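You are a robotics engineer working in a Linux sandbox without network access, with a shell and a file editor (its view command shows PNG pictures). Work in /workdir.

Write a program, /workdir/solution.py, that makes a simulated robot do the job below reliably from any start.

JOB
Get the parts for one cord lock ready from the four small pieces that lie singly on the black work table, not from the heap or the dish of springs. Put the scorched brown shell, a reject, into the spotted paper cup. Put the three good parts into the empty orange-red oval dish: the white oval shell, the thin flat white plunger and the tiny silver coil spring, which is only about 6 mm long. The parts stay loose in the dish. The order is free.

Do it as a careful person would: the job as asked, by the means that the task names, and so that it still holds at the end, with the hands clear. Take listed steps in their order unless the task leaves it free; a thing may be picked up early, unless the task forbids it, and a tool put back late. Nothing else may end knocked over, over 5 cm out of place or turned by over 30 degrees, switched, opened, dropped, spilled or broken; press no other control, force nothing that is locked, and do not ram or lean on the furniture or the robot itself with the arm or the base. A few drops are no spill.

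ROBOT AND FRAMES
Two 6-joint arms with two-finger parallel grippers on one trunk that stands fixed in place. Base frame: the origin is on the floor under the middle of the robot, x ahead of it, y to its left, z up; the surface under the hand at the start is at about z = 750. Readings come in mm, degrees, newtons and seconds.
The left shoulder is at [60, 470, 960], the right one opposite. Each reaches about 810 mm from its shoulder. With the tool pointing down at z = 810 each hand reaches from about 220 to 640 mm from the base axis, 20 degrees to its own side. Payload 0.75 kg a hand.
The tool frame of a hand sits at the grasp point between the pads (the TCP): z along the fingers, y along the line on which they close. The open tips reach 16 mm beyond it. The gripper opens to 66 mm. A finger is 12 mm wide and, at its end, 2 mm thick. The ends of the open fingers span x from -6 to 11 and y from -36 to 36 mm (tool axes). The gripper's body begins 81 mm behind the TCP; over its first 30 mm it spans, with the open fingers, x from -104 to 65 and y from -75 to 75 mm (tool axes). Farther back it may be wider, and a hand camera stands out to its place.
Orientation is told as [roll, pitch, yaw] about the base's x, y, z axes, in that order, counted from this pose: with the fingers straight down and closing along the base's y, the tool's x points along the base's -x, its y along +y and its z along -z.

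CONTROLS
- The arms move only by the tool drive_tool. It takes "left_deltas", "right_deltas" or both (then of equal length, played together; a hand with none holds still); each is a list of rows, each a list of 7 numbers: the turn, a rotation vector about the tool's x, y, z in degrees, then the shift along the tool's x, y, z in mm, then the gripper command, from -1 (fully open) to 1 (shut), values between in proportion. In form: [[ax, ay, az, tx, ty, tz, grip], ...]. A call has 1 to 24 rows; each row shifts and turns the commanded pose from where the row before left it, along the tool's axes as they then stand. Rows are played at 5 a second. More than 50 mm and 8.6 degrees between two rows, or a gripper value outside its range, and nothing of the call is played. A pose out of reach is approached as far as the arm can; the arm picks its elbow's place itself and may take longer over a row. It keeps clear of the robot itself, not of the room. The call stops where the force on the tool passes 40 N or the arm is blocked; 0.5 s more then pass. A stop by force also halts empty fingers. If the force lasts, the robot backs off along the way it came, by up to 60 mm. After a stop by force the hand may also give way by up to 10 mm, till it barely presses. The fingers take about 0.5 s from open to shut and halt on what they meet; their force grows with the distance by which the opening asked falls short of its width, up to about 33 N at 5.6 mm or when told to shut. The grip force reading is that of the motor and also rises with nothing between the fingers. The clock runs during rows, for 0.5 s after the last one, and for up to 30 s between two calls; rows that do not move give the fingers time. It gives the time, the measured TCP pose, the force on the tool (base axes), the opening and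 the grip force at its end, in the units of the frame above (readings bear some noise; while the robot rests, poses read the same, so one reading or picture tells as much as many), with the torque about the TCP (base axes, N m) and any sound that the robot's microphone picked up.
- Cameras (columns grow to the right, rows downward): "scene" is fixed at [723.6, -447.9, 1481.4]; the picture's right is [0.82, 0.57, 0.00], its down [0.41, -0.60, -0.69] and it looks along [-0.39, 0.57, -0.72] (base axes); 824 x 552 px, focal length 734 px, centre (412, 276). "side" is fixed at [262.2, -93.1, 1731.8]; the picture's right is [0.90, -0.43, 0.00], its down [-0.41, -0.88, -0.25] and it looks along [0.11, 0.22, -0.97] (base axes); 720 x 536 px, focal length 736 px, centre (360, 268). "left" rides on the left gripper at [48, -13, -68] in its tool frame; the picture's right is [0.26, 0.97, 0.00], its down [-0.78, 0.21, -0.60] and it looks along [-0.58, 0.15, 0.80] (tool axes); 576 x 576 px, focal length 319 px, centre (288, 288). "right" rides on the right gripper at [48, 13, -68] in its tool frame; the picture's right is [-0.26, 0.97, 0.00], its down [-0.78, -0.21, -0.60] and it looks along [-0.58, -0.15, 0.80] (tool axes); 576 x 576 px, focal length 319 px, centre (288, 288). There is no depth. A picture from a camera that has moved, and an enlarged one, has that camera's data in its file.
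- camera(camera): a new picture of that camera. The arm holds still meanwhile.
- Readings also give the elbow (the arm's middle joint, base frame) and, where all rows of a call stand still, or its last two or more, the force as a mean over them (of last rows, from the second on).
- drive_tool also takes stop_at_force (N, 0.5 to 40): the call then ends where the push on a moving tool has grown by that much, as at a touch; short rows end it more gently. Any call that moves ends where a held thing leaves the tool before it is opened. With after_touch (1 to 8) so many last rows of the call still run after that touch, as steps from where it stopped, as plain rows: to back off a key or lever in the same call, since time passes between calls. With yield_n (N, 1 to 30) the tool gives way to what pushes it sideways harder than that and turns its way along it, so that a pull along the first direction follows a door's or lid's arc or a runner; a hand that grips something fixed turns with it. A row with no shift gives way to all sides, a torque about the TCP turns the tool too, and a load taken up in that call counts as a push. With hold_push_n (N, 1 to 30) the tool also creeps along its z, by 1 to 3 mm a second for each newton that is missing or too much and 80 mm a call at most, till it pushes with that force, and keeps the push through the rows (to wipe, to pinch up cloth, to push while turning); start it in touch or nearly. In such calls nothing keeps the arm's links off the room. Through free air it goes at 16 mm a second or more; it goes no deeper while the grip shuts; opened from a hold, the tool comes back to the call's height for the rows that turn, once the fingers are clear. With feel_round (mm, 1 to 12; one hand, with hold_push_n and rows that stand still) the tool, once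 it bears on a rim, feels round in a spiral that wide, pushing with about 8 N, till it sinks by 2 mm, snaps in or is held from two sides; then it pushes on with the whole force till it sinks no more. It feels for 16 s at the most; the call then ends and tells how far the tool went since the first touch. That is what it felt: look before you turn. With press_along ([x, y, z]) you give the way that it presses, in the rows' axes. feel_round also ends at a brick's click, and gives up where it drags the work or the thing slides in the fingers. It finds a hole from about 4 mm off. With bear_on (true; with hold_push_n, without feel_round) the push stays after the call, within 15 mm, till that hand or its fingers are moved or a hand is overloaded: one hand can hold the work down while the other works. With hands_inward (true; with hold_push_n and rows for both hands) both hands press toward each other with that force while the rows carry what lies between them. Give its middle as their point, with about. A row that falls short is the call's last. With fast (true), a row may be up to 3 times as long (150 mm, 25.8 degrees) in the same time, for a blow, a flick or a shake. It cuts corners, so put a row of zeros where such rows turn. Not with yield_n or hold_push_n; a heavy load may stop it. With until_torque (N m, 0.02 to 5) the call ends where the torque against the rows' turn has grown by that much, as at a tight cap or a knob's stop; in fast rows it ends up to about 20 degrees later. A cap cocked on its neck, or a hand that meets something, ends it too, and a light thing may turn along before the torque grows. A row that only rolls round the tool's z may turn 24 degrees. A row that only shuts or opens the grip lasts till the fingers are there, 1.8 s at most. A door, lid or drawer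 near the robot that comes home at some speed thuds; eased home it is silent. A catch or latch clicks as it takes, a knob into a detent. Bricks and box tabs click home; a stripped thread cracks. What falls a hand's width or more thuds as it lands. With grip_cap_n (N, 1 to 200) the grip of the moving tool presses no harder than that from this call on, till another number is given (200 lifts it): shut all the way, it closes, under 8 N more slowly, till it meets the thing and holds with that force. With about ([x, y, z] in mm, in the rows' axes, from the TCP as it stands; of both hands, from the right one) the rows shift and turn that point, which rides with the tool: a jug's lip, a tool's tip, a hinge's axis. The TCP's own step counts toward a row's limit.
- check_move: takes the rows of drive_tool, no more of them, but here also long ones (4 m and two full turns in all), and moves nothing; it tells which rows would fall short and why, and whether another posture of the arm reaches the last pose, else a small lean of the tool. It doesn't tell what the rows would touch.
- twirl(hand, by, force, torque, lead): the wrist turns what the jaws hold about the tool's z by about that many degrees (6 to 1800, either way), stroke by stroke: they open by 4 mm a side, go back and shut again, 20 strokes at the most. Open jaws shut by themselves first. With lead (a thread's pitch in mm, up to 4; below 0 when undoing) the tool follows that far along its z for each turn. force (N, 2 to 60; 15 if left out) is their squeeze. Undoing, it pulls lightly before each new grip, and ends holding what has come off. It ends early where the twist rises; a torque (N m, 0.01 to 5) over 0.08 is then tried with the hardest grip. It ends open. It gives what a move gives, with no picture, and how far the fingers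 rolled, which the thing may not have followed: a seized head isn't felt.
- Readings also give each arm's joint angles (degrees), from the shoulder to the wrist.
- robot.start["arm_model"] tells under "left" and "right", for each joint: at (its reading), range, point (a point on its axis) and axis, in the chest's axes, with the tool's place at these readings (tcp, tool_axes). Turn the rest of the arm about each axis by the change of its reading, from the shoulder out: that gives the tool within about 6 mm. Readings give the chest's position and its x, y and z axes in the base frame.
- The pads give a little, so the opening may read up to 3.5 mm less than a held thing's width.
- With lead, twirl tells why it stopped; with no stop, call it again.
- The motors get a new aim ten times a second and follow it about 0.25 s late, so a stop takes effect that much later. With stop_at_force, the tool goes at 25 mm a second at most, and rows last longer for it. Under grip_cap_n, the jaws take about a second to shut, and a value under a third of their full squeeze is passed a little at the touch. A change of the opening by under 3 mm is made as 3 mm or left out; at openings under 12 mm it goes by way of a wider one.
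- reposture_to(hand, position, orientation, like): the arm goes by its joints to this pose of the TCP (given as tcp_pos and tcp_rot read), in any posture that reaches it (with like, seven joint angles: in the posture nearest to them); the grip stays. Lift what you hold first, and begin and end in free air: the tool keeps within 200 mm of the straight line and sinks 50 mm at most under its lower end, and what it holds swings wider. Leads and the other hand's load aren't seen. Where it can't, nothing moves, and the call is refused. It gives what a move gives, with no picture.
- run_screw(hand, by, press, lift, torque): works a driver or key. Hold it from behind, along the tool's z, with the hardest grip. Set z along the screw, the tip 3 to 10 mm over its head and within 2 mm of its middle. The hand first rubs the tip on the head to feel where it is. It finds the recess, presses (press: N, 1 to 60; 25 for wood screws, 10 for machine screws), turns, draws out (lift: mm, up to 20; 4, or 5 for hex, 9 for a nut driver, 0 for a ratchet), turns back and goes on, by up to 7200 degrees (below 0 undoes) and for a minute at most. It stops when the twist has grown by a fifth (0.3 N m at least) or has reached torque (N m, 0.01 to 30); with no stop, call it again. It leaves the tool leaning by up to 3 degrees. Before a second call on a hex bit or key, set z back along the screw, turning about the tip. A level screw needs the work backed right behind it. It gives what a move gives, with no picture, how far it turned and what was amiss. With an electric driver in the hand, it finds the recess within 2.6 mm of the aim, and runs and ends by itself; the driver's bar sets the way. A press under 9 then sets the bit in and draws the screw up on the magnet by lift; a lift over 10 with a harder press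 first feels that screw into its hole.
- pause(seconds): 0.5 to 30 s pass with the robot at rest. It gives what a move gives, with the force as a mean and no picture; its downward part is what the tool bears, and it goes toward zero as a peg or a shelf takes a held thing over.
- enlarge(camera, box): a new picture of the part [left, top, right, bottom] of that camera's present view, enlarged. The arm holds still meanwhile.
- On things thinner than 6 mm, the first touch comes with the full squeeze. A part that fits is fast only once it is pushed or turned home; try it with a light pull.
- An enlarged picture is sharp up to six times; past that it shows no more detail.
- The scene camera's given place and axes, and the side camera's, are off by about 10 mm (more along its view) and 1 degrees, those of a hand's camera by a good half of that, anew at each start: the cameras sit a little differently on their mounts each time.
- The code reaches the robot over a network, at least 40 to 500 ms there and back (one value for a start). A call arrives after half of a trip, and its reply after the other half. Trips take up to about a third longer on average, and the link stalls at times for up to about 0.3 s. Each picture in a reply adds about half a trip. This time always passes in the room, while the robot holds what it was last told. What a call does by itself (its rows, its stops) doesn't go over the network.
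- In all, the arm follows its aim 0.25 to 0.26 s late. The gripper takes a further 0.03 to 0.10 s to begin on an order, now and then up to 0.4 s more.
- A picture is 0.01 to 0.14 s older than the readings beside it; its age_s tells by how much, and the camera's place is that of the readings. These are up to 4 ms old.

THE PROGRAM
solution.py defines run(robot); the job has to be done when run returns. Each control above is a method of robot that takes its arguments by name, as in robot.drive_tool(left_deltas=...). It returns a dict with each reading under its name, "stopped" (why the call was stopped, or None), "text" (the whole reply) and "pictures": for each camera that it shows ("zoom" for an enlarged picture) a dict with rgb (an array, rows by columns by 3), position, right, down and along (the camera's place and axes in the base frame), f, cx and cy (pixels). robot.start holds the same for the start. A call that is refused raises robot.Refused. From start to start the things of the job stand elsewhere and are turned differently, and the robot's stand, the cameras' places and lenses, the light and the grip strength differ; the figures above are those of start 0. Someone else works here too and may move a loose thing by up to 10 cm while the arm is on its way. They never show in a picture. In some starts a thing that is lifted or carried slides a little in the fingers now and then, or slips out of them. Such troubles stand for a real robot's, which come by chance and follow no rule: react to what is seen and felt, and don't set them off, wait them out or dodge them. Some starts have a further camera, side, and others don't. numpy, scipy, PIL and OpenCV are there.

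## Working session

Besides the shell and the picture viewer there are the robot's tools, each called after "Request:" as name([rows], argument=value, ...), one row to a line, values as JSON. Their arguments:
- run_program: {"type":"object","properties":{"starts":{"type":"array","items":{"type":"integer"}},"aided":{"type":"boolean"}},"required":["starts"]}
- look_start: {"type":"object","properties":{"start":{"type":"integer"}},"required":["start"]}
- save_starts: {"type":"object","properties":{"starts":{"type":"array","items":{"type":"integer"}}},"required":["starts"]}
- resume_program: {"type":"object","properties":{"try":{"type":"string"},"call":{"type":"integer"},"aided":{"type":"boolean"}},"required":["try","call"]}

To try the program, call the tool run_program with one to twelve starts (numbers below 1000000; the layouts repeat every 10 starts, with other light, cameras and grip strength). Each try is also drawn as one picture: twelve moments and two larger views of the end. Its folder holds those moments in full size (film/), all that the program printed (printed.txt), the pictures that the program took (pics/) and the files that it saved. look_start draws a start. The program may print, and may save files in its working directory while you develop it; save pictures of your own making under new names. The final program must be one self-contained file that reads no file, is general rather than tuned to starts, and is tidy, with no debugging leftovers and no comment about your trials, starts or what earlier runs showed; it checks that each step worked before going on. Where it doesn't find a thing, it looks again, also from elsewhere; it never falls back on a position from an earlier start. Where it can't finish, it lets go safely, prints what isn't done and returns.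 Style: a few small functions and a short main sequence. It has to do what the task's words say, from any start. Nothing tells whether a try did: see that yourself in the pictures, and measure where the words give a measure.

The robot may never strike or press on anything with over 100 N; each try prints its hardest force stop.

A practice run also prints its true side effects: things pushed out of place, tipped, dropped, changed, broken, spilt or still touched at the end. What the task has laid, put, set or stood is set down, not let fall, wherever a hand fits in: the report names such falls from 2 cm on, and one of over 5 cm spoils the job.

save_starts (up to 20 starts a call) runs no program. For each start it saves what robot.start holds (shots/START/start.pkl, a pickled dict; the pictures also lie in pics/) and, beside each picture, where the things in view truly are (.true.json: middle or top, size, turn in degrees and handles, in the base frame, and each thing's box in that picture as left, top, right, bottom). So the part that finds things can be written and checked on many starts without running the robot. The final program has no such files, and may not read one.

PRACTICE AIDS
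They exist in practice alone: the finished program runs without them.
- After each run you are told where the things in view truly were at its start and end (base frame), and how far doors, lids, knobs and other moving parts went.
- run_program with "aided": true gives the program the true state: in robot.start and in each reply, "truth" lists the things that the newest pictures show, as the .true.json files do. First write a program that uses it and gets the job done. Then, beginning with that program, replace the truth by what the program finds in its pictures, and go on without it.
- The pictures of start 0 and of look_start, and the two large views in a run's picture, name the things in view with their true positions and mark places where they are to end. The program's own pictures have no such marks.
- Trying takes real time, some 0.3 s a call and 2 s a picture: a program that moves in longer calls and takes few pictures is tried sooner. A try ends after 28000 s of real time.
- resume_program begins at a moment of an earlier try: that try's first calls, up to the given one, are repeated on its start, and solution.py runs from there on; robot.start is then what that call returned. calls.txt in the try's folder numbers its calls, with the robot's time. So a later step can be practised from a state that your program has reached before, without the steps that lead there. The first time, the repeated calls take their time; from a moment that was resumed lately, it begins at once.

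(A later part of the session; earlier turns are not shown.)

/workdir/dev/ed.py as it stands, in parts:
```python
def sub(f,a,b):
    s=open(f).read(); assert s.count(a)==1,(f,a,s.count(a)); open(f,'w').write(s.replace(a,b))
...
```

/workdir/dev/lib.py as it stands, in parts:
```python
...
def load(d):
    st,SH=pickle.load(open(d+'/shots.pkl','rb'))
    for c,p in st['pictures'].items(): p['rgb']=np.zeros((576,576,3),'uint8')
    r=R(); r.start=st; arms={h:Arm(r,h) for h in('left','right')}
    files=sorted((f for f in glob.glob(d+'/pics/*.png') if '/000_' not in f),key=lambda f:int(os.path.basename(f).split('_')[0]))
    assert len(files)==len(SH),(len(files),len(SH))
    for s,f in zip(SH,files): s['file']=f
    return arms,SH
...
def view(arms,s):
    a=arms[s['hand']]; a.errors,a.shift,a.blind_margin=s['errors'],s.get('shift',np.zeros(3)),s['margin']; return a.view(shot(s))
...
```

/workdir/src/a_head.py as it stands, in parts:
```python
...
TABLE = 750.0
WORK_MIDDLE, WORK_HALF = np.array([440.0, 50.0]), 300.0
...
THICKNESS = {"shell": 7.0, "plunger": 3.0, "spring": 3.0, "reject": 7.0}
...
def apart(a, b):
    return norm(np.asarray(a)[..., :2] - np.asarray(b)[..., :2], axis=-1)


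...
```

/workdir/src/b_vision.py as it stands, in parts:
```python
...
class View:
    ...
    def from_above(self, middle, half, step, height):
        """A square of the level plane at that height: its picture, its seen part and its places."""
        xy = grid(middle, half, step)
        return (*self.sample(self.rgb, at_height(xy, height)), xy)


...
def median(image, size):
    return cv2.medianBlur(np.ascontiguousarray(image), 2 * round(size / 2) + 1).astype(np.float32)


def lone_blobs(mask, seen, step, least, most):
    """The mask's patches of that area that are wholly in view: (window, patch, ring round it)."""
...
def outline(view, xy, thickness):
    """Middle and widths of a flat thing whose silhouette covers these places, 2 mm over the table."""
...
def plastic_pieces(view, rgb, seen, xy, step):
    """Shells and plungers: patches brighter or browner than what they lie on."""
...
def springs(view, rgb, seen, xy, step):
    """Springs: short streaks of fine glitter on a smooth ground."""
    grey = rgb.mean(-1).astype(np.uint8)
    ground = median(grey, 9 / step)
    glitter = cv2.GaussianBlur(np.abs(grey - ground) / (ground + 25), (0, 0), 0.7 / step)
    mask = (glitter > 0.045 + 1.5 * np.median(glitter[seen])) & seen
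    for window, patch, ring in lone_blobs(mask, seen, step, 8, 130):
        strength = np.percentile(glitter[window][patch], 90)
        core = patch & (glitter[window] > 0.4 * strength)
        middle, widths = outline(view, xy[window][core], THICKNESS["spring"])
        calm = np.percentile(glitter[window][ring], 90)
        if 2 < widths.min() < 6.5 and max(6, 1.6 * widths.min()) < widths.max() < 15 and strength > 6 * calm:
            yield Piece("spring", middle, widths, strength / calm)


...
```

```bash
cd /workdir && cat src/e_look.py src/f_job.py; cat dev/hook.py dev/build.sh dev/lib.py dev/show.py
```

```text
# ---------------------------------------------------------------- looking round

LIKELY_ERRORS = np.array([5, 5, 10, 0.6, 0.6, 0.6, 0.8, 0.6, 0.6, 2.5, 2, 4])
SURVEY = (  # for the left arm: x and y of the place looked at, its distance from the fingertips, the yaw
    (290, 130, 190, 0), (400, 40, 180, 50), (580, 190, 210, 20), (500, 110, 200, -20), (440, 0, 170, -50),
    (380, 30, 160, -110), (285, -20, 160, -10))


def clear_way(arms, arm):
    for other in arms:
        if other is not arm:
            other.park()


def hover(arm, point, offset, cost=UPRIGHT):
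    """Hold the hand high, with the point at that offset from the fingertips (tool axes)."""
    low = np.maximum(TABLE + 100 - (point - AXES @ offset)[:, 2], 0)
    plan = reachable(best_plan(arm, {}, point, cost + low, arm.opening, offset))
    arm.travel(plan.tip, plan.aim, plan.tip[2] - TABLE)


def along_dish(dish):
    """The cost of each attitude for a look at the dish, which fits the picture best when it lies across it."""
    return UPRIGHT + 30 * heading(YAW - dish.angle)[:, 0] ** 2


def survey(arm, first=None):
    """Shots from all round the table, with the fingers out of the way; first of that place, if one is given."""
    if not arm.holds:
        arm.set_opening(FULL_OPENING)
    extra = [] if first is None else [(first[0], arm.side * first[1], 200, yaw) for yaw in (-30, 60, -120)]
    for x, y, distance, yaw in [*extra, *SURVEY]:
        point = at_height((x, arm.side * y), 0)
        if apart(point, arm.shoulder) < 800:
            hover(arm, point, (0, 0, distance), UPRIGHT + np.abs(YAW - arm.side * yaw))
            yield arm.shoot()


def fit_errors(arm, dish, shots, band, fingertips=None):
    """Choose the arm's errors so that all shots agree on the dish's rim and on the fingertips."""
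    edges = [(shot, dish_edge(arm.view(shot), dish, band)) for shot in shots]

    def off_rim(x):
        arm.errors, oval, off = x[:12], Dish(x[12:14], x[14], 0), []
        for shot, rays in edges:
            pose = arm.camera_on(arm.tool_in(shot))
            rays = rays @ pose[:3, :3].T
            points = pose[:3, 3] + rays * (TABLE + DISH_HEIGHT - pose[2, 3]) / rays[:, 2:]
            off.append(apart(points, oval.xy) * (1 - 1 / dish_radius(points, oval)))
        return np.concatenate(off)

    def misfit(x):
        off = [np.arcsinh(off_rim(x) * 8 / band) / 2, x[:12] / LIKELY_ERRORS]
        if fingertips:
            shot, found = fingertips
            view = View(shot.picture, arm.camera_on(np.eye(4)))
            off += [view.pixel(TIP + [TIP_HALF, side * shot.opening / 2, 0]) - found[side] for side in found]
        return np.concatenate(off)

    x = least_squares(misfit, [*arm.errors, *dish.xy, dish.angle], ftol=1e-4, max_nfev=30).x
    close = np.abs(off_rim(x)) < 1.5
    return Dish(x[12:14], x[14], close.sum() / max(len(close), 120))


def sight_fingertips(arm, dish):
    """Picture the fingertips with the dish behind them."""
    arm.set_opening(30)
    hover(arm, at_height(dish.xy, DISH_FLOOR), (-52, 15 * arm.side, 115), along_dish(dish))
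    shot = arm.shoot(arm.tip, 30)
    tool = arm.tool_in(shot)
    return shot, find_fingertips(View(shot.picture, arm.camera_on(tool)), tool, shot.opening)


def calibrate(arm):
    """Survey the table and learn the arm's errors from it; gives the dish and the shots."""
    for _ in range(3):
        arm.errors = np.zeros(12)
        shots = list(survey(arm))
        dish = max((find_dish(arm.view(shot)) for shot in shots), key=lambda dish: dish.score)
        for band in (45, 15, 5):
            dish = fit_errors(arm, dish, shots, band)
        if dish.score > 0.6:
            shot, found = sight_fingertips(arm, dish)
            if found:
                arm.blind_margin = 1.2
                return fit_errors(arm, dish, shots, 5, (shot, found)), shots
    raise Trouble(f"the {arm.hand} hand's camera cannot make out the dish or its own fingers")


def take_stock(arms):
    """Calibrate both arms to one frame; gives the bench: each thing as last seen, by its name."""
    bench, views = {}, []
    for arm in arms:
        clear_way(arms, arm)
        dish, shots = calibrate(arm)
        if "dish" in bench and apart(dish.xy, bench["dish"].xy) < 25:
            arm.shift[:2] = bench["dish"].xy - dish.xy
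        bench["dish"] = dish._replace(xy=dish.xy + arm.shift[:2])
        views += [arm.view(shot) for shot in shots]
    pieces = [piece for view in views for piece in find_pieces(view)]
    for name in {piece.name for piece in pieces}:
        same = [piece for piece in pieces[::-1] if piece.name == name]
        bench[name] = max(same, key=lambda p: sum(q.strength for q in same if apart(p.xy, q.xy) < 12))
    bench["cup"] = find_cup(views[-len(SURVEY):])
    return bench


def close_look(arm, name, xy, half=32):
    """That piece as an enlarged picture shows it near that place, or None."""
    view = arm.view(arm.shoot(at_height(xy, 2), half))
    return min((p for p in find_pieces(view, xy, 1.3 * half) if p.name == name),
               key=lambda p: apart(p.xy, xy), default=None)


def spot(arm, view, name):
    """That thing as this view shows it, or None."""
    if name == "dish":
        dish = find_dish(view)
        return dish if dish.score > 0.42 else None
    if name == "cup":
        cup = find_cup([view])
        return cup if cup.score > 0.72 else None
    likely = sorted((p for p in find_pieces(view) if p.name == name), key=lambda p: -p.strength)
    return next(filter(None, (close_look(arm, name, p.xy) for p in likely[:3])), None)


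def search(arms, bench, name):
    """Look for a thing from over its last known place, then from all round the table."""
    last = bench[name].xy if name in bench else WORK_MIDDLE
    for arm in sorted(arms, key=lambda arm: apart(arm.shoulder, last)):
        clear_way(arms, arm)
        for shot in survey(arm, last):
            thing = spot(arm, arm.view(shot), name)
            if thing:
                bench[name] = thing
                return
    raise Trouble(f"the {name} is nowhere to be seen")


def look_again(arm, bench, name):
    """Note where a piece is now; False if it is no longer near its last known place."""
    piece = close_look(arm, name, bench[name].xy)
    bench[name] = piece or bench[name]
    return bool(piece)


def glance_round(arm, bench):
    """Note where the dish and the cup stand, if they show at a new place near the old one."""
    view = arm.view(arm.shoot())
    for name, seen, least in (("dish", find_dish(view), 0.42), ("cup", find_cup([view], bench["cup"].xy, 120, 0.33), 0.86)):
        if seen.score > least and 15 < apart(seen.xy, bench[name].xy) < 120:
            bench[name] = seen


def look_into(arms, bench, name):
    """Hold a camera squarely over the dish or the cup and note where that stands; gives the arm and its view."""
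    for _ in range(3):
        known = bench[name]
        arm = min(arms, key=lambda arm: apart(arm.shoulder, known.xy) + (name == "dish") * abs(arm.tip[1]))
        clear_way(arms, arm)
        arm.set_opening(FULL_OPENING)
        if name == "dish":
            hover(arm, at_height(known.xy, 0), (10, 0, 170), along_dish(known))
        else:
            sight = AXES @ ([-15, 0, 150] + TIP - arm.mount[:3, 3])
            slant = norm(sight[:, :2], axis=1) / norm(sight[0])
            hover(arm, at_height(known.xy, 0), (-15, 0, 150), 0.2 * UPRIGHT + 60 * slant)
        view = arm.view(arm.shoot())
        seen = spot(arm, view, name)
        if seen:
            bench[name] = seen
            if apart(seen.xy, known.xy) < 20:
                return arm, view
        else:
            search(arms, bench, name)
    raise Trouble(f"the {name} does not show from above")


# ---------------------------------------------------------------- the job

def in_dish(bench, name):
    return name in bench and dish_radius(bench[name].xy, bench["dish"]) < 0.9


def in_place(arms, bench, name):
    """Look whether the piece lies where it belongs."""
    arm, view = look_into(arms, bench, GOAL[name])
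    if name == "reject":
        return brown_in_cup(view, bench["cup"])
    return in_dish(bench, name) and look_again(arm, bench, name) and in_dish(bench, name)


def reach_for(arms, bench, name):
    """Bring the better placed hand down round the piece; gives the plan that it followed."""
    arm = min(arms, key=lambda arm: plan_grasp(arm, bench, name).cost + plan_release(arm, bench, name, 17).cost)
    clear_way(arms, arm)
    plan = reachable(plan_grasp(arm, bench, name))
    arm.set_opening(plan.opening)
    arm.travel(above(plan, TRAVEL_HEIGHT), plan.aim)
    glance_round(arm, bench)
    if look_again(arm, bench, name):
        plan = reachable(plan_grasp(arm, bench, name))
        arm.set_opening(plan.opening)
        arm.go(above(plan, 100), plan.aim)
        arm.go(above(plan, CARRY_HEIGHT), plan.aim, within=6)
        if look_again(arm, bench, name) and apart(bench[name].xy, plan.tip) < 10:
            arm.sink(bench[name].xy, plan.aim, floor_under(bench[name].xy, bench))
            return plan
    raise Trouble(f"the {name} is not where it was")


def take(arm, name):
    arm.set_opening(0)
    arm.lift_off()
    arm.rise(CARRY_HEIGHT)
    if not arm.holds:
        raise Trouble(f"the {name} is not in the fingers")


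def carry(arm, bench, name, plan, height):
    """Go over the plan's place at that height, or higher if something stands in the way."""
    shares = np.linspace(0, 1, 20)[:, None]
    tips = arm.tip + shares * (above(plan, height) - arm.tip)
    axes = attitude(arm.aim + shares * (plan.aim - arm.aim))
    swept = at_height(tips, height)[:, None] + hand_points(arm.opening) @ axes.transpose(0, 2, 1)
    if clearance(swept, bench, name).min() < 10:
        height = max(height, OVER_CUP)
    arm.travel(above(plan, height), plan.aim, height)


def set_down(arm, bench, plan):
    arm.sink(plan.tip[:2], plan.aim, floor_under(plan.tip, bench), gap=4)
    arm.set_opening(plan.opening)
    arm.lift_off()


def put_in_dish(arm, bench, name):
    """Set the piece down in the dish; False if the dish is not where it was."""
    plan = reachable(plan_release(arm, bench, name, arm.opening))
    carry(arm, bench, name, plan, CARRY_HEIGHT)
    if not dish_unmoved(arm.view(arm.shoot()), bench["dish"]):
        return False
    set_down(arm, bench, plan)
    return True


def put_in_cup(arm, bench, name):
    """Let the piece go deep in the cup; False if the cup is not where it was."""
    carry(arm, bench, name, reachable(plan_release(arm, bench, name, arm.opening)), CUP_SIGHT)
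    cup = find_cup([arm.view(arm.shoot())], bench["cup"].xy, 12)
    if cup.score < 0.6:
        return False
    bench["cup"] = cup
    plan = reachable(plan_release(arm, bench, name, arm.opening))
    way = [above(plan, height) for height in np.linspace(OVER_CUP, plan.tip[2] - TABLE, 7)]
    arm.go(way[0], plan.aim, within=4)
    if not cup_unmoved(arm.view(arm.shoot()), cup):
        return False
    for tip in way[1:]:
        arm.go(tip, plan.aim, within=4)
    arm.set_opening(plan.opening)
    arm.lift_off()
    for tip in way[-3::-1]:
        arm.go(tip, plan.aim, within=6)
    return True


def move(arms, bench, name):
    """Take a piece to where it belongs; if that fails while it is held, lay it back."""
    grasp = reach_for(arms, bench, name)
    arm = grasp.arm
    try:
        take(arm, name)
        for _ in range(3):
            if (put_in_cup if name == "reject" else put_in_dish)(arm, bench, name):
                break
            search([arm], bench, GOAL[name])
    finally:
        if arm.holds:
            carry(arm, bench, name, grasp, CARRY_HEIGHT)
            set_down(arm, bench, grasp)
        bench[name] = bench[name]._replace(xy=arm.tip[:2])
        arm.rise(TRAVEL_HEIGHT)


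def settle(arms, bench, name):
    """Work on one piece till it is seen in its place; False if that does not come about."""
    for attempt in range(6):
        try:
            if in_place(arms, bench, name):
                return True
            if attempt or name not in bench:
                search(arms, bench, name)
            if name == "reject" or not in_dish(bench, name):
                move(arms, bench, name)
        except Trouble as trouble:
            print(f"With the {name}: {trouble}.")
    return False


def run(robot):
    arms, undone = [Arm(robot, "right"), Arm(robot, "left")], list(THICKNESS)
    try:
        bench = take_stock(arms)
        for _ in range(2):  # the second round makes sure that everything has stayed in place
            undone = [name for name in THICKNESS if not settle(arms, bench, name)]
    except (Trouble, robot.Refused) as trouble:
        print(f"Giving up: {trouble}.")
    for arm in arms:
        arm.park()
    print("Not in place: " + ", ".join(undone) if undone else "All four pieces are in place.")


# ---- dev hook
import pickle as _pk, time as _tm, traceback as _tb
np.set_printoptions(precision=1, suppress=True, linewidth=220)
_F = open('log.txt', 'w'); _SH = []; _S = {'n': 0, 't': 0, 'truth': {}}
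_NM = {'scorched reject shell': 'reject', 'cord lock shell': 'shell', 'cord lock plunger': 'plunger', 'orange dish': 'dish', 'spotted paper cup': 'cup', 'small spring': 'spring'}
def _log(*a): print(_S['n'], f"{_S['t']:.0f}s", *a, file=_F, flush=True)
def _short(v):
    if isinstance(v, Piece): return f"{v.name}{v.xy} w{v.widths.min():.1f}@{3*v.widths.argmin()}/{v.widths.max():.1f} s{v.strength:.1f} err{v.xy-_S['truth'][v.name][:2] if v.name in _S['truth'] else ''}"
    if isinstance(v, (Dish, Cup)):
        n = type(v).__name__.lower(); return f"{n}{v.xy} {getattr(v,'angle','')} s{v.score:.2f} err{v.xy-_S['truth'][n][:2] if n in _S['truth'] else ''}"
    if isinstance(v, Plan): return f"plan {v.arm.hand} c{v.cost:.1f} tip{v.tip} aim{v.aim} o{v.opening:.1f}"
    if isinstance(v, Arm): return v.hand
    if isinstance(v, (str, int, float, bool, np.bool_)) or v is None: return str(v)
    return ''
class _Rob:
    def __init__(s, r): s.r = r; s.start = r.start; s.Refused = r.Refused; s.seen(r.start)
    def seen(s, rep):
        _S['t'] = rep.get('time', _S['t']); _S['rep'] = rep
        for t in rep.get('truth') or []:
            if t['name'] in _NM and t['centre'][1] > -330:
                k, c = _NM[t['name']], np.array(t['centre'], float)
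                if k in _S['truth'] and apart(c, _S['truth'][k]) > 12: _log('TRUTH', k, _S['truth'][k], '->', c)
                _S['truth'][k] = c
    def __getattr__(s, k):
        def f(**kw):
            rep = getattr(s.r, k)(**kw); _S['n'] += 1; s.seen(rep)
            if rep.get('stopped'): _log('STOPPED', rep['stopped'][:200])
            return rep
        return f
def _wrap(name):
    f = globals()[name]
    def g(*a, **k):
        t0 = _tm.process_time()
        try: r = f(*a, **k)
        except Trouble as e: _log(name, *filter(None, map(_short, a)), 'TROUBLE', e); raise
        _log(name, *filter(None, map(_short, a)), '->', _short(r), f'cpu{_tm.process_time()-t0:.1f}')
        if name == 'fit_errors': _log('  errors', a[0].errors)
        if name == 'take_stock':
            for v in r.values(): _log('  ', _short(v))
        return r
    globals()[name] = g
for _n in ('fit_errors', 'calibrate', 'sight_fingertips', 'close_look', 'spot', 'search', 'plan_grasp', 'plan_release', 'take_stock', 'reach_for', 'take', 'put_in_cup', 'put_in_dish', 'settle', 'in_place', 'brown_in_cup', 'dish_unmoved', 'cup_unmoved', 'look_into', 'find_cup'):
    if _n in globals(): _wrap(_n)
_step, _shoot, _open = Arm.step, Arm.shoot, Arm.set_opening
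def _step2(s, tip, aim):
    _step(s, tip, aim); _log('    step', s.hand[0], 'to', tip, aim, 'err', s.tip - tip, s.aim - aim, f'h{s.height:.1f}', 'f', np.array(_S['rep'][s.hand + '_force']), f'w{s.opening}')
def _shoot2(s, *a):
    sh = _shoot(s, *a); _log('    shot', s.hand[0], len(_SH), *a)
    _SH.append(dict(n=_S['n'], hand=s.hand, pic={k: v for k, v in sh.picture.items() if k != 'rgb'}, joints=sh.joints, opening=sh.opening, truth=dict(_S['truth']), args=a, errors=s.errors.copy(), shift=s.shift.copy(), margin=s.blind_margin)); return sh
def _open2(s, o):
    _open(s, o); _log('    open', s.hand[0], f'{o:.1f}', '->', s.opening, _S['rep'][s.hand + '_finger_force'], f'h{s.height:.1f}')
    if o == 0 and globals().get('_PEEK'): s.shoot(s.tip, 16)
Arm.step, Arm.shoot, Arm.set_opening = _step2, _shoot2, _open2
_lift = Arm.raise_shoulder
def _lift2(s, e):
    t = s.tip; n = _S['n']; _lift(s, e); _log('    lift', s.tip - t, _S['n'] - n, f'push{s.push:.1f}')
Arm.raise_shoulder = _lift2
_run = run; _PEEK = False
def run(robot):
    try: _run(_Rob(robot))
    except Exception: _log(_tb.format_exc()); print(_tb.format_exc()[-600:])
    st = {k: v for k, v in robot.start.items() if k != 'pictures'}
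    st['pictures'] = {c: {k: v for k, v in p.items() if k != 'rgb'} for c, p in robot.start['pictures'].items()}
    _pk.dump((st, _SH), open('shots.pkl', 'wb'))
cd /workdir; cat src/*.py > solution.py; [ "$1" = final ] || cat dev/hook.py >> solution.py; python3 -m py_compile solution.py && wc -l solution.py
import pickle,glob,time,json,sys,os
exec(''.join(open(f).read() for f in sorted(glob.glob('/workdir/src/*.py'))))
np.set_printoptions(precision=1,suppress=True,linewidth=220)
class R: pass
def load(d):
    st,SH=pickle.load(open(d+'/shots.pkl','rb'))
    for c,p in st['pictures'].items(): p['rgb']=np.zeros((576,576,3),'uint8')
    r=R(); r.start=st; arms={h:Arm(r,h) for h in('left','right')}
    files=sorted((f for f in glob.glob(d+'/pics/*.png') if '/000_' not in f),key=lambda f:int(os.path.basename(f).split('_')[0]))
    assert len(files)==len(SH),(len(files),len(SH))
    for s,f in zip(SH,files): s['file']=f
    return arms,SH
def shot(s): return Shot(dict(s['pic'],rgb=cv2.imread(s['file'])[...,::-1].copy()),s['joints'],s['opening'])
def view(arms,s):
    a=arms[s['hand']]; a.errors,a.shift,a.blind_margin=s['errors'],s.get('shift',np.zeros(3)),s['margin']; return a.view(shot(s))
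def setview(e):
    v=View.__new__(View); v.rgb=cv2.imread(e['file'])[...,::-1].copy(); v.f,v.centre,v.position,v.axes=e['f'],e['centre'],e['position'],e['axes']
    v.free=np.unpackbits(e['free']).reshape(v.rgb.shape[:2]); return v
# usage: show.py run n1 n2 ...  (call numbers): pictures with the blind mask and detections
exec(open('dev/lib.py').read())
sys.path.insert(0,'dev'); from sheet import sheet
ims=[]
for a in sys.argv[1:]:
    if '_' in a: arms,SH=load('runs/'+a); d=a; continue
    s=[s for s in SH if s['n']==int(a)][0]; v=view(arms,s); im=v.rgb[...,::-1].copy()
    im[cv2.morphologyEx(v.free,cv2.MORPH_GRADIENT,np.ones((3,3)))>0]=(255,255,0)
    ps=find_pieces(v,s['args'][0][:2],1.3*s['args'][1]) if s['args'] else find_pieces(v)
    for p in ps:
        u=tuple(int(x) for x in v.pixel(at_height(p.xy,2))); cv2.circle(im,u,18,(0,255,0),1); cv2.putText(im,f"{p.name[:3]}{p.strength:.0f}",(u[0]+15,u[1]),0,0.7,(0,255,0),2)
    cv2.putText(im,f"{d} {a}",(5,im.shape[0]-10),0,0.8,(0,255,255),2); ims.append(im)
n=min(4,len(ims)); sheet(ims,n,430 if n>2 else 576)
```

```bash
cd /workdir && cat dev/t16.py dev/t17.py; ls runs | tail -50; cat dev/ed.py
```

```text
exec(open('dev/lib.py').read())
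src=open('src/b_vision.py').read()
src=src.replace("yield Piece(name, middle, widths, 1.0)","yield Piece(name, middle, widths, np.percentile(rgb[window][..., 1][ndimage.distance_transform_edt(patch) * step > 2.5], 4) / green)").replace('+ 60\n','+ 100\n')
exec(src)
rows=[]
for d in sorted(glob.glob('runs/009*')+glob.glob('runs/01*'))[int(sys.argv[1])::2]:
    arms,SH=load(d); fin={s['hand']:s for s in SH}
    for s in SH[:90]:
        zoom=bool(s['args'])
        if zoom and s['args'][1]!=32: continue
        if not zoom and (s['opening']<60 and s['margin']<2 and s['opening']<18): continue
        s=dict(s,errors=fin[s['hand']]['errors'],shift=fin[s['hand']]['shift'],margin=1.2)
        v=view(arms,s)
        for p in (find_pieces(v,s['args'][0][:2],42) if zoom else find_pieces(v)):
            near=min(((apart(p.xy,t),k) for k,t in s['truth'].items() if k in THICKNESS),default=(99,''))
            rows.append((d[5:],s['n'],zoom,p.name,near[0],near[1],p.strength,p.widths.min(),p.widths.max(),p.xy))
pickle.dump(rows,open(f'dev/r{sys.argv[1]}.pkl','wb'))
import pickle,numpy as np
np.set_printoptions(precision=2,suppress=True,linewidth=200)
R=pickle.load(open('dev/r0.pkl','rb'))+pickle.load(open('dev/r1.pkl','rb'))
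for zoom in (True,False):
  for name in ('shell','plunger','reject','spring'):
    T=[r for r in R if r[2]==zoom and r[3]==name and r[4]<20 and r[5]==name]; Fa=[r for r in R if r[2]==zoom and r[3]==name and not(r[4]<20 and r[5]==name)]
    print('zoom' if zoom else 'wide',name,len(T),len(Fa))
    for L,t in ((T,'T'),(Fa,'F')):
        if L: print('  ',t,*[np.percentile([r[k] for r in L],[0,2,10,50,90,98,100]) for k in (6,7,8)])
    if zoom or name!='spring':
        for r in Fa[:14]: print('      ',r[0],r[1],round(r[4]),r[5],np.array(r[6:9]),r[9].round())
006_start2
006_start9
007_start0
007_start2
007_start9
008_start0
008_start2
008_start9
009_start1
009_start3
009_start4
009_start5
009_start7
009_start8
010_start10
010_start11
010_start13
010_start16
010_start18
010_start19
011_start10
011_start12
011_start14
011_start15
011_start17
011_start20
011_start21
011_start22
011_start23
011_start24
011_start26
011_start29
012_start10
012_start29
012_start31
012_start32
012_start36
012_start37
013_start40
013_start41
013_start42
013_start43
013_start44
013_start45
013_start47
013_start48
013_start49
013_start50
013_start57
013_start59
def sub(f,a,b):
    s=open(f).read(); assert s.count(a)==1,(f,a,s.count(a)); open(f,'w').write(s.replace(a,b))
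def cut(f,a,b,new):
    s=open(f).read(); i=s.index(a); j=s.index(b,i) if b else len(s); open(f,'w').write(s[:i]+new+s[j:])
A,B,C,D,E_,F=['src/'+n for n in ('a_head.py','b_vision.py','c_arm.py','d_plan.py','e_look.py','f_job.py')]
```

```bash
cd /workdir && cat > dev/t19.py <<'E'
exec(open('dev/lib.py').read())
def cand(view, middle, half):
    step = float(np.clip(half / 300, 0.2, 0.5))
    rgb, seen, xy = view.from_above(middle, half, step, 2)
    seen &= apart(xy, view.position) < 1.3 * (view.position[2] - TABLE) + 100
    rgb[~seen] = np.median(rgb[seen], 0)
    grey = rgb.mean(-1).astype(np.uint8)
    ground = median(grey, 9 / step)
    glitter = cv2.GaussianBlur(np.abs(grey - ground) / (ground + 25), (0, 0), 0.7 / step)
    mask = (glitter > 0.045 + 1.5 * np.median(glitter[seen])) & seen
    for window, patch, ring in lone_blobs(mask, seen, step, 8, 200):
        strength = np.percentile(glitter[window][patch], 90)
        core = patch & (glitter[window] > 0.4 * strength)
        middle, widths = outline(view, xy[window][core], THICKNESS["spring"])
        calm = np.percentile(glitter[window][ring], 90)
        print(middle, 'area',patch.sum()*step**2, widths.min(), widths.max(), strength, calm, np.median(rgb[window][core],0), np.median(rgb[window][ring],0))
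    return rgb, glitter
arms,SH=load('runs/013_start44')
for n in (202,206):
    s=[s for s in SH if s['n']==n][0]; v=view(arms,s); print(n,s['args'],s['truth']['spring'])
    rgb,g=cand(v,s['args'][0][:2],1.3*s['args'][1]) if s['args'] else cand(v,WORK_MIDDLE,WORK_HALF)
    if n==202: cv2.imwrite('pics/v.png',cv2.resize(np.hstack([rgb[...,::-1],np.dstack([np.clip(g*800,0,255).astype('uint8')]*3)]),None,fx=1.5,fy=1.5))
E
python3 dev/t19.py
```

```text
202 (array([427.8,  17.7, 752. ]), 32) [427.  28. 755.]
[424.5  24.4] area 69.44000000000001 4.302273943168787 15.206309468490204 0.16639787 0.0052676434 [226.  98.  84.] [254. 128. 111.]
206 (array([644.5, 263.6, 752. ]), 32) [427.  28. 755.]
[613.1 258.7] area 130.68000000000004 8.736660629033503 10.868297477154018 0.35286656 0.010511051 [46. 48. 44.] [170. 166. 163.]
[644.6 263.6] area 123.72000000000003 5.909604954299526 14.16677392131642 0.39249486 0.010882827 [147.  56.  63.] [226. 225. 223.]
[664.5 260.1] area 8.320000000000002 1.3084428452352603 4.31538306615535 0.08909894 0.017425498 [126. 126. 124.] [127. 128. 126.]
```

View /workdir/pics/v.png

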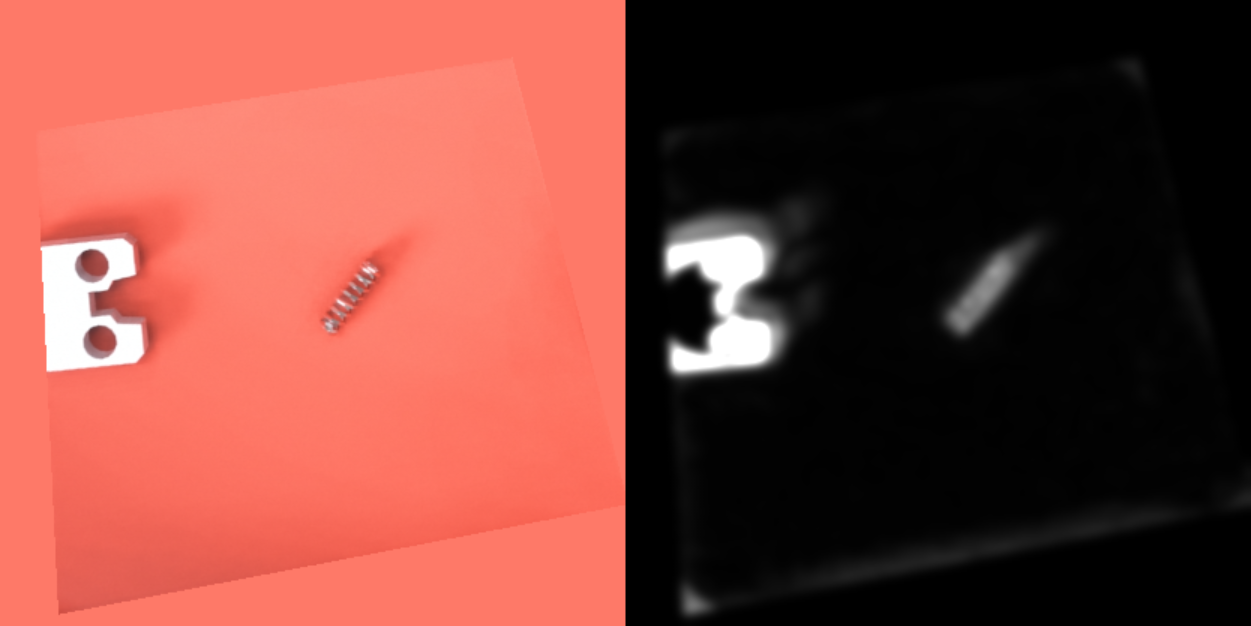

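```bash
cd /workdir && cat > dev/t20.py <<'E'
exec(open('dev/lib.py').read())
def cand(view, middle, half):
    step = float(np.clip(half / 300, 0.2, 0.5))
    rgb, seen, xy = view.from_above(middle, half, step, 2)
    seen &= apart(xy, view.position) < 1.3 * (view.position[2] - TABLE) + 100
    if not seen.any(): return
    rgb[~seen] = np.median(rgb[seen], 0)
    plastic = list(plastic_pieces(view, rgb, seen, xy, step))
    for p in plastic: yield p.name, p.xy, [p.widths.min(), p.widths.max()]
    grey = rgb.mean(-1).astype(np.uint8)
    ground = median(grey, 9 / step)
    glitter = cv2.GaussianBlur(np.abs(grey - ground) / (ground + 25), (0, 0), 0.7 / step)
    mask = (glitter > 0.045 + 1.5 * np.median(glitter[seen])) & seen
    for window, patch, ring in lone_blobs(mask, seen, step, 8, 130):
        strength = np.percentile(glitter[window][patch], 90)
        core = patch & (glitter[window] > 0.4 * strength)
        middle, widths = outline(view, xy[window][core], THICKNESS["spring"])
        calm = np.percentile(glitter[window][ring], 90)
        if 2 < widths.min() < 7 and max(6, 1.6 * widths.min()) < widths.max() < 19 and strength > 5 * calm and all(apart(middle, p.xy) > 16 for p in plastic):
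            b=rgb[window][...,2].astype(float); g=np.median(b[ring])
            yield 'spring', middle, [widths.min(), widths.max(), strength/calm, (np.percentile(b[core],97)-g), *np.median(rgb[window][ring],0)]
rows=[]
for d in sorted(glob.glob('runs/009*')+glob.glob('runs/01*'))[int(sys.argv[1])::2]:
    arms,SH=load(d); fin={s['hand']:s for s in SH}
    for s in SH[:110]:
        zoom=bool(s['args'])
        if zoom and s['args'][1]!=32: continue
        if not zoom and (s['opening']<18): continue
        s=dict(s,errors=fin[s['hand']]['errors'],shift=fin[s['hand']]['shift'],margin=1.2)
        v=view(arms,s)
        if zoom: rows.append((d[5:],s['n'],zoom,'look',0,'',[],s['args'][0][:2],{k:t for k,t in s['truth'].items()}))
        for name,xy,f in (cand(v,s['args'][0][:2],42) if zoom else cand(v,WORK_MIDDLE,WORK_HALF)):
            near=min(((apart(xy,t),k) for k,t in s['truth'].items() if k in THICKNESS),default=(99,''))
            rows.append((d[5:],s['n'],zoom,name,near[0],near[1],np.array(f),xy))
pickle.dump(rows,open(f'dev/r{sys.argv[1]}.pkl','wb'))
E
cat > dev/t21.py <<'E'
import pickle,numpy as np
np.set_printoptions(precision=1,suppress=True,linewidth=200)
R=pickle.load(open('dev/r0.pkl','rb'))+pickle.load(open('dev/r1.pkl','rb'))
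for zoom in (True,False):
  for name in ('shell','plunger','reject','spring'):
    T=[r for r in R if r[2]==zoom and r[3]==name and r[4]<20 and r[5]==name]; Fa=[r for r in R if r[2]==zoom and r[3]==name and not(r[4]<20 and r[5]==name)]
    print('zoom' if zoom else 'wide',name,len(T),len(Fa))
    for L,t in ((T,'T'),(Fa,'F')):
        if L: print('  ',t,*np.percentile([r[6] for r in L],[0,2,10,50,90,98,100],axis=0).T)
    if zoom or name!='spring':
        for r in Fa[:20]: print('      ',r[0],r[1],round(r[4]),r[5],r[6],r[7].round())
print('misses in zoom')
for l in R:
    if l[3]=='look':
        for k,t in l[8].items():
            if k in('shell','plunger','reject','spring') and np.linalg.norm(t[:2]-l[7])<12 and t[2]<765 and not any(r[0]==l[0] and r[1]==l[1] and r[3]==k for r in R): print(l[0],l[1],k,t)
E
(export OMP_NUM_THREADS=1; timeout 570 python3 dev/t20.py 0 & timeout 570 python3 dev/t20.py 1; wait) && python3 dev/t21.py
```

```text
zoom shell 159 0
   T [16.4 16.7 16.9 17.2 17.5 17.6 17.8] [22.5 22.7 23.2 24.1 24.4 24.5 24.6]
zoom plunger 163 1
   T [15.1 15.3 15.6 15.9 16.2 16.4 16.7] [20.3 20.4 20.6 20.8 21.  21.3 22.8]
   F [15.9 15.9 15.9 15.9 15.9 15.9 15.9] [20.8 20.8 20.8 20.8 20.8 20.8 20.8]
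       009_start5 261 49 spring [15.9 20.8] [370.  -3.]
zoom reject 119 4
   T [14.5 15.8 16.5 16.9 17.4 17.5 17.6] [20.4 21.6 22.5 23.7 24.8 25.5 25.8]
   F [16.7 16.7 16.8 17.  17.1 17.1 17.1] [22.9 23.  23.  23.1 23.2 23.3 23.3]
       010_start18 213 21 reject [17.1 22.9] [504.  60.]
       010_start18 218 22 reject [16.9 23.3] [505.  58.]
       009_start8 203 20 reject [17.1 23.1] [506.  61.]
       009_start8 208 21 reject [16.7 23. ] [507.  60.]
zoom spring 165 5
   T [2.6 2.7 3.2 3.7 4.4 5.  5.4] [10.5 10.9 11.  11.3 12.1 12.7 15.2] [ 9.4 13.6 16.1 20.9 28.  33.4 35.1] [ 61.5  65.   73.7 114.6 151.5 160.9 171. ] [ 76.   81.3  87.4 112.  255.  255.  255. ] [ 65.   69.   74.   90.  124.6 144.1 184. ] [ 55.   61.   67.   80.  106.  128.1 168. ]
   F [2.2 2.2 2.2 2.7 5.  5.7 5.9] [ 6.8  6.9  7.2 13.3 17.1 18.6 19. ] [ 5.5  5.5  5.5  5.8 24.1 33.7 36.1] [ -9.3  -1.1  31.6 104.3 117.2 119.8 120.5] [226.  227.6 234.  253.  254.  254.  254. ] [120.  120.1 120.4 131.  189.8 218.  225. ] [101.  101.1 101.4 111.  182.2 214.8 223. ]
       012_start31 420 47 shell [  3.6  19.    5.5  93.  254.  137.  121. ] [348.  14.]
       012_start31 429 42 shell [  2.7   6.8   5.8 120.5 254.  131.  111. ] [344.   8.]
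       012_start31 438 42 shell [  2.2  13.3   6.  104.3 246.  121.  102. ] [338.   7.]
       012_start31 442 42 shell [  2.2   7.9   5.6 112.2 253.  120.  101. ] [340.   7.]
       013_start44 206 164 reject [  5.9  14.2  36.1  -9.3 226.  225.  223. ] [645. 264.]
wide shell 532 11
   T [12.2 13.9 16.7 17.5 18.7 19.8 20.5] [19.8 22.6 23.2 24.3 25.3 26.  26.5]
   F [13.6 13.6 13.6 15.  16.7 17.1 17.2] [19.9 20.4 22.3 25.1 25.9 28.  28.5]
       010_start13 148 24 shell [17.2 22.3] [396.  10.]
       010_start18 266 21 shell [13.6 25.2] [343.  10.]
       011_start26 31 337 reject [16.6 24.8] [ 653. -221.]
       009_start8 225 21 spring [13.9 24.5] [341.  10.]
       009_start8 228 20 shell [15.5 25.1] [340.  13.]
       010_start11 31 327 reject [16.7 24.4] [ 642. -214.]
       011_start29 319 24 shell [15.2 25.9] [416. -49.]
       011_start29 399 24 shell [15.  25.9] [416. -49.]
       011_start29 399 24 plunger [14.2 19.9] [ 418. -125.]
       011_start29 497 22 shell [14.8 25.6] [417. -47.]
       013_start43 31 304 reject [13.6 28.5] [ 654. -182.]
wide plunger 458 15
   T [13.9 14.9 15.4 16.2 16.8 17.2 17.8] [19.3 20.2 20.6 21.1 21.8 22.6 23.3]
   F [14.6 14.7 15.1 16.  16.3 16.4 16.5] [20.3 20.4 20.7 21.  21.3 21.6 21.7]
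       009_start1 35 113 spring [16.3 21.3] [238. -63.]
       009_start4 41 111 spring [15.7 20.6] [287. -11.]
       009_start4 53 111 spring [16.5 21.3] [288. -11.]
       010_start13 278 20 plunger [15.7 20.7] [395. -71.]
       010_start18 266 21 plunger [15.1 21.2] [340. -65.]
       009_start5 35 115 spring [16.4 21. ] [248. -15.]
       009_start5 197 48 spring [16.3 20.8] [370.  -3.]
       009_start5 256 49 spring [16.2 20.8] [370.  -3.]
       009_start5 260 48 spring [16.2 20.9] [370.  -3.]
       009_start5 264 49 spring [16.2 21. ] [370.  -4.]
       009_start8 225 24 plunger [15. 21.] [338. -66.]
       009_start8 228 22 plunger [14.6 20.3] [336. -63.]
       010_start11 265 21 plunger [15.5 21.3] [ 327. -126.]
       011_start29 319 27 plunger [16.  21.7] [ 418. -129.]
       011_start29 497 24 plunger [15.8 21.2] [ 419. -127.]
wide reject 573 13
   T [14.6 15.1 15.7 16.7 17.8 18.6 19.8] [20.6 22.2 22.8 23.9 24.6 24.9 25.4]
   F [13.8 14.3 15.9 17.  18.  18.2 18.3] [22.  22.  22.3 24.2 24.8 25.4 25.6]
       010_start13 16 21 reject [18.1 24.2] [516.  66.]
       010_start18 212 21 reject [17.  22.8] [504.  59.]
       011_start23 16 21 reject [18.3 24.4] [515.  65.]
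       012_start36 16 22 reject [17.6 24.2] [513.  63.]
       009_start3 16 22 reject [17.7 24.6] [517.  66.]
       009_start8 225 21 reject [17.4 22.9] [506.  60.]
       012_start37 145 247 spring [13.8 25.6] [173. 218.]
       013_start48 16 23 reject [16.4 24.8] [508.  59.]
       013_start48 23 20 reject [17.1 22. ] [506.  61.]
       013_start48 29 20 reject [16.4 23.9] [505.  60.]
       013_start48 31 22 reject [15.8 23.4] [505.  59.]
       013_start48 90 20 reject [16.9 24.5] [509.  61.]
       013_start48 153 22 reject [16.9 22.2] [506.  58.]
wide spring 341 1478
   T [2.  2.2 2.6 3.4 4.7 5.5 6.9] [ 7.2  8.1  9.9 11.2 11.8 12.3 12.8] [ 5.   6.2  9.6 20.9 32.  41.5 56.5] [  1.6  33.7  58.  109.  148.5 166.3 178.3] [ 50.   62.8  75.  101.  255.  255.  255. ] [ 45.   51.6  63.   87.  141.  165.4 177. ] [ 42.   48.8  58.   79.  121.  147.6 159. ]
   F [2.  2.2 2.6 3.9 5.7 6.6 6.9] [ 6.   6.3  7.3 10.5 15.7 18.2 18.9] [ 5.   5.1  5.3  7.9 20.4 34.3 90.1] [-93.9 -54.1 -35.6   8.7 116.  171.  206. ] [ 41.  66.  92. 169. 254. 255. 255.] [ 35.  53.  77. 131. 224. 254. 255.] [ 33.   50.5  70.  119.  215.  254.  255. ]
misses in zoom
012_start31 301 reject [324. -66. 758.]
013_start49 260 reject [679. -30. 754.]
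013_start49 275 reject [679. -30. 754.]
012_start37 140 plunger [357. -87. 752.]
012_start37 214 plunger [366. -90. 752.]
012_start37 217 plunger [366. -90. 752.]
012_start37 221 plunger [366. -90. 752.]
```

```bash
cd /workdir && python3 - <<'E'
exec(open('dev/ed.py').read())
sub(B,'''        if 2 < widths.min() < 6.5 and max(6, 1.6 * widths.min()) < widths.max() < 15 and strength > 6 * calm:
''','''        glint = np.percentile(rgb[window][core, 2], 97) - np.median(rgb[window][ring, 2])
        slim = 2 < widths.min() < 6.5 and max(6, 1.6 * widths.min()) < widths.max() < 17
        if slim and strength > 6.5 * calm and glint > 30:
''')
E
python3 dev/show.py 011_start26 31 010_start11 31 013_start43 31 012_start37 145
```

```text
(no output)
```

View /workdir/pics/v.png

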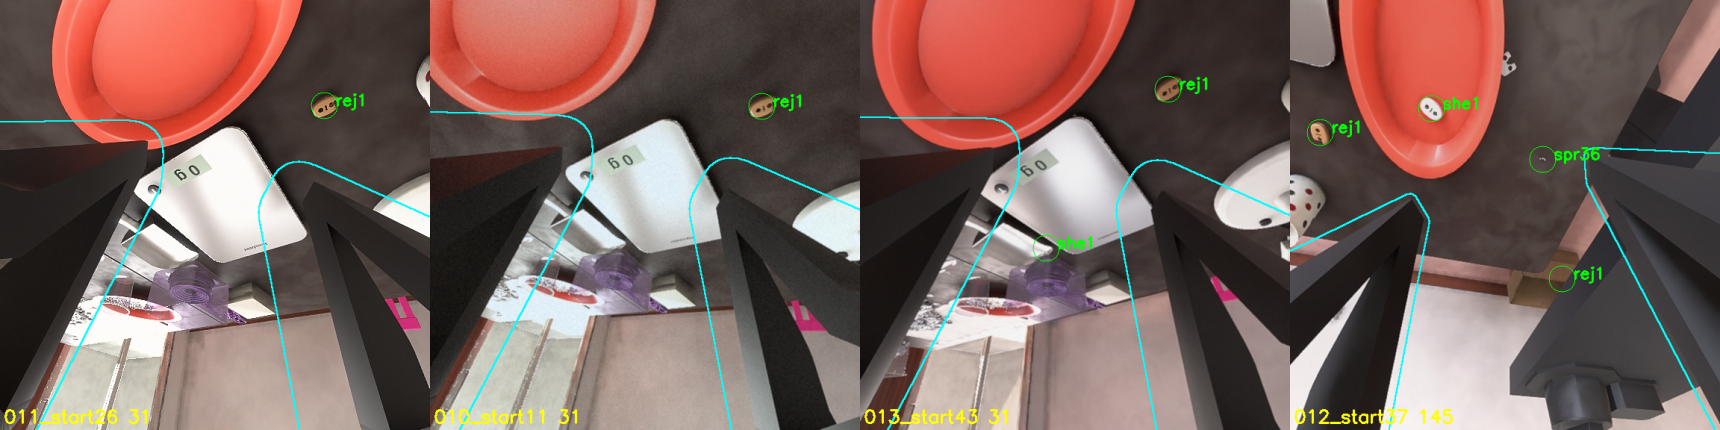

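```bash
cd /workdir && for r in 010_start19 012_start10 013_start49; do echo == $r; awk '/reach_for.*reject/{f=1} f{print; n++} n>26{exit}' runs/$r/log.txt | cut -c1-190; done
```

```text
== 010_start19
231 311s reach_for reject -> plan left c19.5 tip[545.9  21.5 750. ] aim[ 22.7 -16.5 -36. ] o36.7 cpu1.3
232 313s     open l 0.0 -> 19.1 32.8 h0.9
235 316s     lift [-1.1  1.7  0.3] 3 push-3.2
236 317s     step l to [545.3  23.5 794. ] [ 22.  -16.  -36.5] err [ -4.5   6.  -19.8] [-1.4  1.5 -0.1] h21.7 f [ 10.7 -11.1  -8.6] w19.5
237 318s     step l to [545.3  23.5 794. ] [ 22.  -16.  -36.5] err [-1.3  2.4 -1. ] [-0.4  0.1  0.2] h40.6 f [ 3.4 -4.5 -8.4] w19.5
237 318s take left reject -> None cpu0.0
237 318s plan_release left reject 19.5 -> plan left c46.4 tip[617.6  30.1 812.9] aim[ 29.1 -21.2 -36. ] o24.5 cpu0.1
238 320s     step l to [544.   25.9 865. ] [ 21.6 -15.9 -36.4] err [-0.2  0.6 -1. ] [-0.   0.2  0.2] h111.5 f [-0.1  0.6 -8.4] w19.5
239 322s TRUTH reject [548.  34. 864.] -> [598. 113. 754.]
239 322s STOPPED stopped in row 3 (left hand): the held thing left the tool; the commanded pose is now the measured one
239 322s put_in_cup left reject TROUBLE the left arm was stopped: stopped in row 3 (left hand): the held thing left the tool; the commanded pose is now the measured one
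240 324s     open l 66.0 -> 65.9 0.0 h161.9
242 331s     step l to [574.7  67.4 892.3] [ 17.2 -17.8 120. ] err [ 0.5 -0.8  7.5] [ 0.9 -0.1 -0.3] h143.5 f [-23.1  16.1  -3. ] w65.9
243 331s     shot l 41
243 331s find_cup -> cup[613.9  32.2]  s1.00 err[-5.1 -7.8] cpu0.3
243 331s spot left cup -> cup[613.9  32.2]  s1.00 err[-5.1 -7.8] cpu0.3
243 331s look_into cup ->  cpu0.4
243 331s brown_in_cup cup[613.9  32.2]  s1.00 err[-5.1 -7.8] -> False cpu0.0
243 331s in_place reject -> False cpu0.4
244 333s     open l 66.0 -> 65.9 0.1 h143.5
246 340s     step l to [511.4  95.6 942.3] [ 13.9  -8.  -30. ] err [  2.    1.4 -20.5] [-1.3  1.   1.1] h170.4 f [ 19.1 -13.8  -1.5] w65.9
247 341s     step l to [511.4  95.6 942.3] [ 13.9  -8.  -30. ] err [-1.7  0.8 -2.4] [-0.4  0.5 -0.2] h188.2 f [11.1 -9.3 -3.5] w65.9
248 341s     shot l 42
249 341s     shot l 43 [591. 106. 752.] 32
249 341s close_look left reject -> reject[590.5 106.3] w16.8@147/23.7 s1.0 err[-7.5 -6.7] cpu0.1
249 341s spot left reject -> reject[590.5 106.3] w16.8@147/23.7 s1.0 err[-7.5 -6.7] cpu0.4
249 341s search reject -> None cpu0.4
== 012_start10
228 243s reach_for reject -> plan left c18.7 tip[545.1  24.4 750. ] aim[ 17.8 -16.1 -42. ] o36.9 cpu2.9
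229 244s     open l 0.0 -> 19.4 32.8 h2.5
234 248s     lift [1.6 0.2 3.7] 5 push-7.9
235 249s     step l to [549.1  22.9 794. ] [ 18.  -16.2 -41.8] err [ 0.2  0.1 -0.3] [ 0.2 -0.2 -0. ] h41.4 f [ 16.7 -15.3  -7.4] w19.4
235 249s take left reject -> None cpu0.0
235 249s plan_release left reject 19.4 -> plan left c31.9 tip[597.8 108.9 808.8] aim[ 19.4 -14.1 -36. ] o24.4 cpu1.4
236 252s TRUTH reject [552.  31. 793.] -> [670.  73. 754.]
236 252s STOPPED stopped in row 3 (left hand): the held thing left the tool; the commanded pose is now the measured one
236 252s put_in_cup left reject TROUBLE the left arm was stopped: stopped in row 3 (left hand): the held thing left the tool; the commanded pose is now the measured one
237 254s     open l 66.0 -> 65.8 0.1 h109.3
239 260s     step l to [568.1 130.3 897.5] [ 12.  -12.2 114. ] err [ -2.4   0.3 -16.7] [-1.6  0.4 -0.4] h126.6 f [ 18.6 -11.3  -3.5] w65.8
240 260s     shot l 41
240 260s find_cup -> cup[502.4 130.8]  s1.00 err[-7.6 -5.2] cpu0.6
240 260s spot left cup -> cup[502.4 130.8]  s1.00 err[-7.6 -5.2] cpu0.6
241 262s     open l 66.0 -> 65.8 0.0 h127.2
242 263s     step l to [491.5 155.4 898.3] [  6.5 -14.6 114. ] err [ 2.6 -0.2  3. ] [ 0.6 -0.2  0.4] h149.5 f [ 19.5 -12.    0.1] w65.8
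243 263s     shot l 42
243 263s find_cup -> cup[502.9 129.9]  s1.00 err[-7.1 -6.1] cpu0.6
243 263s spot left cup -> cup[502.9 129.9]  s1.00 err[-7.1 -6.1] cpu0.6
243 263s look_into cup ->  cpu1.3
243 263s brown_in_cup cup[502.9 129.9]  s1.00 err[-7.1 -6.1] -> False cpu0.0
243 263s in_place reject -> False cpu1.3
244 265s     open l 66.0 -> 65.8 0.1 h149.4
246 271s     step l to [488.5  59.  937.9] [ 17.3 -10.  -30. ] err [-0.7  0.8 20.4] [ 1.4 -0.9  0.6] h206.2 f [-19.6  19.6  -6. ] w65.8
247 272s     step l to [488.5  59.  937.9] [ 17.3 -10.  -30. ] err [-0.7  0.3  2.3] [ 0.2  0.3 -0.5] h188.1 f [-9.8  9.2  0.4] w65.8
248 272s     shot l 43
249 272s     shot l 44 [665.8  71.  752. ] 32
== 013_start49
233 256s reach_for reject -> plan left c19.3 tip[546.5  22.9 750. ] aim[ 22.7 -16.5 -36. ] o36.6 cpu1.9
234 259s     open l 0.0 -> 19.9 8.8 h2.2
240 263s     lift [0.1 0.1 4.9] 6 push-8.7
241 264s     step l to [550.2  21.9 794. ] [ 23.2 -16.9 -36. ] err [ 1.   0.3 -0.2] [ 0.4 -0.1  0.2] h41.2 f [ 15.3 -13.8  -7.4] w19.9
241 264s take left reject -> None cpu0.0
241 264s plan_release left reject 19.9 -> plan left c42.4 tip[616.2  30.8 815.9] aim[ 32.4 -23.5 -36. ] o24.9 cpu0.5
242 266s     step l to [551.2  22.2 865. ] [ 23.6 -17.  -35.8] err [-3.5  4.1 -1.2] [-0.2  0.5  0.3] h111.2 f [-0.6  1.3 -8.2] w19.9
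243 268s TRUTH reject [548.  35. 863.] -> [679. -30. 754.]
243 268s STOPPED stopped in row 3 (left hand): the held thing left the tool; the commanded pose is now the measured one
243 268s put_in_cup left reject TROUBLE the left arm was stopped: stopped in row 3 (left hand): the held thing left the tool; the commanded pose is now the measured one
244 270s     open l 66.0 -> 65.9 0.1 h161.6
246 276s     step l to [574.   67.6 892.3] [ 17.2 -17.8 120. ] err [-1.  -0.6  6.8] [ 1.   0.2 -0.2] h142.7 f [-22.7  14.7  -2.7] w65.9
247 276s     shot l 41
247 276s find_cup -> cup[610.4  34.8]  s1.00 err[-6.6 -7.2] cpu0.5
247 276s spot left cup -> cup[610.4  34.8]  s1.00 err[-6.6 -7.2] cpu0.5
247 276s look_into cup ->  cpu0.5
247 276s brown_in_cup cup[610.4  34.8]  s1.00 err[-6.6 -7.2] -> False cpu0.0
247 276s in_place reject -> False cpu0.5
248 278s     open l 66.0 -> 65.9 0.0 h142.9
250 284s     step l to [504.7  99.7 942.3] [ 13.9  -8.  -30. ] err [  3.2   1.8 -20.1] [-1.4  1.1  0.9] h170.7 f [11.1 -7.7 -4.2] w65.9
251 285s     step l to [504.7  99.7 942.3] [ 13.9  -8.  -30. ] err [-0.1 -1.3  0.6] [ 0.1 -0.1 -0.1] h191.3 f [ 18.7 -15.    0.9] w65.9
252 285s     shot l 42
252 285s spot left reject -> None cpu0.3
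253 289s     step l to [499.  103.  940.2] [15.6 -9.  60. ] err [-1.5 -0.3  2.7] [-0.1  0.  -1. ] h182.2 f [ 18.9 -16.7   1.8] w65.9
254 289s     shot l 43
255 289s     shot l 44 [672.5 -35.6 752. ] 32
255 289s close_look left reject -> reject[672.  -34.7] w17.2@135/23.1 s1.0 err[-7.  -4.7] cpu0.1
```

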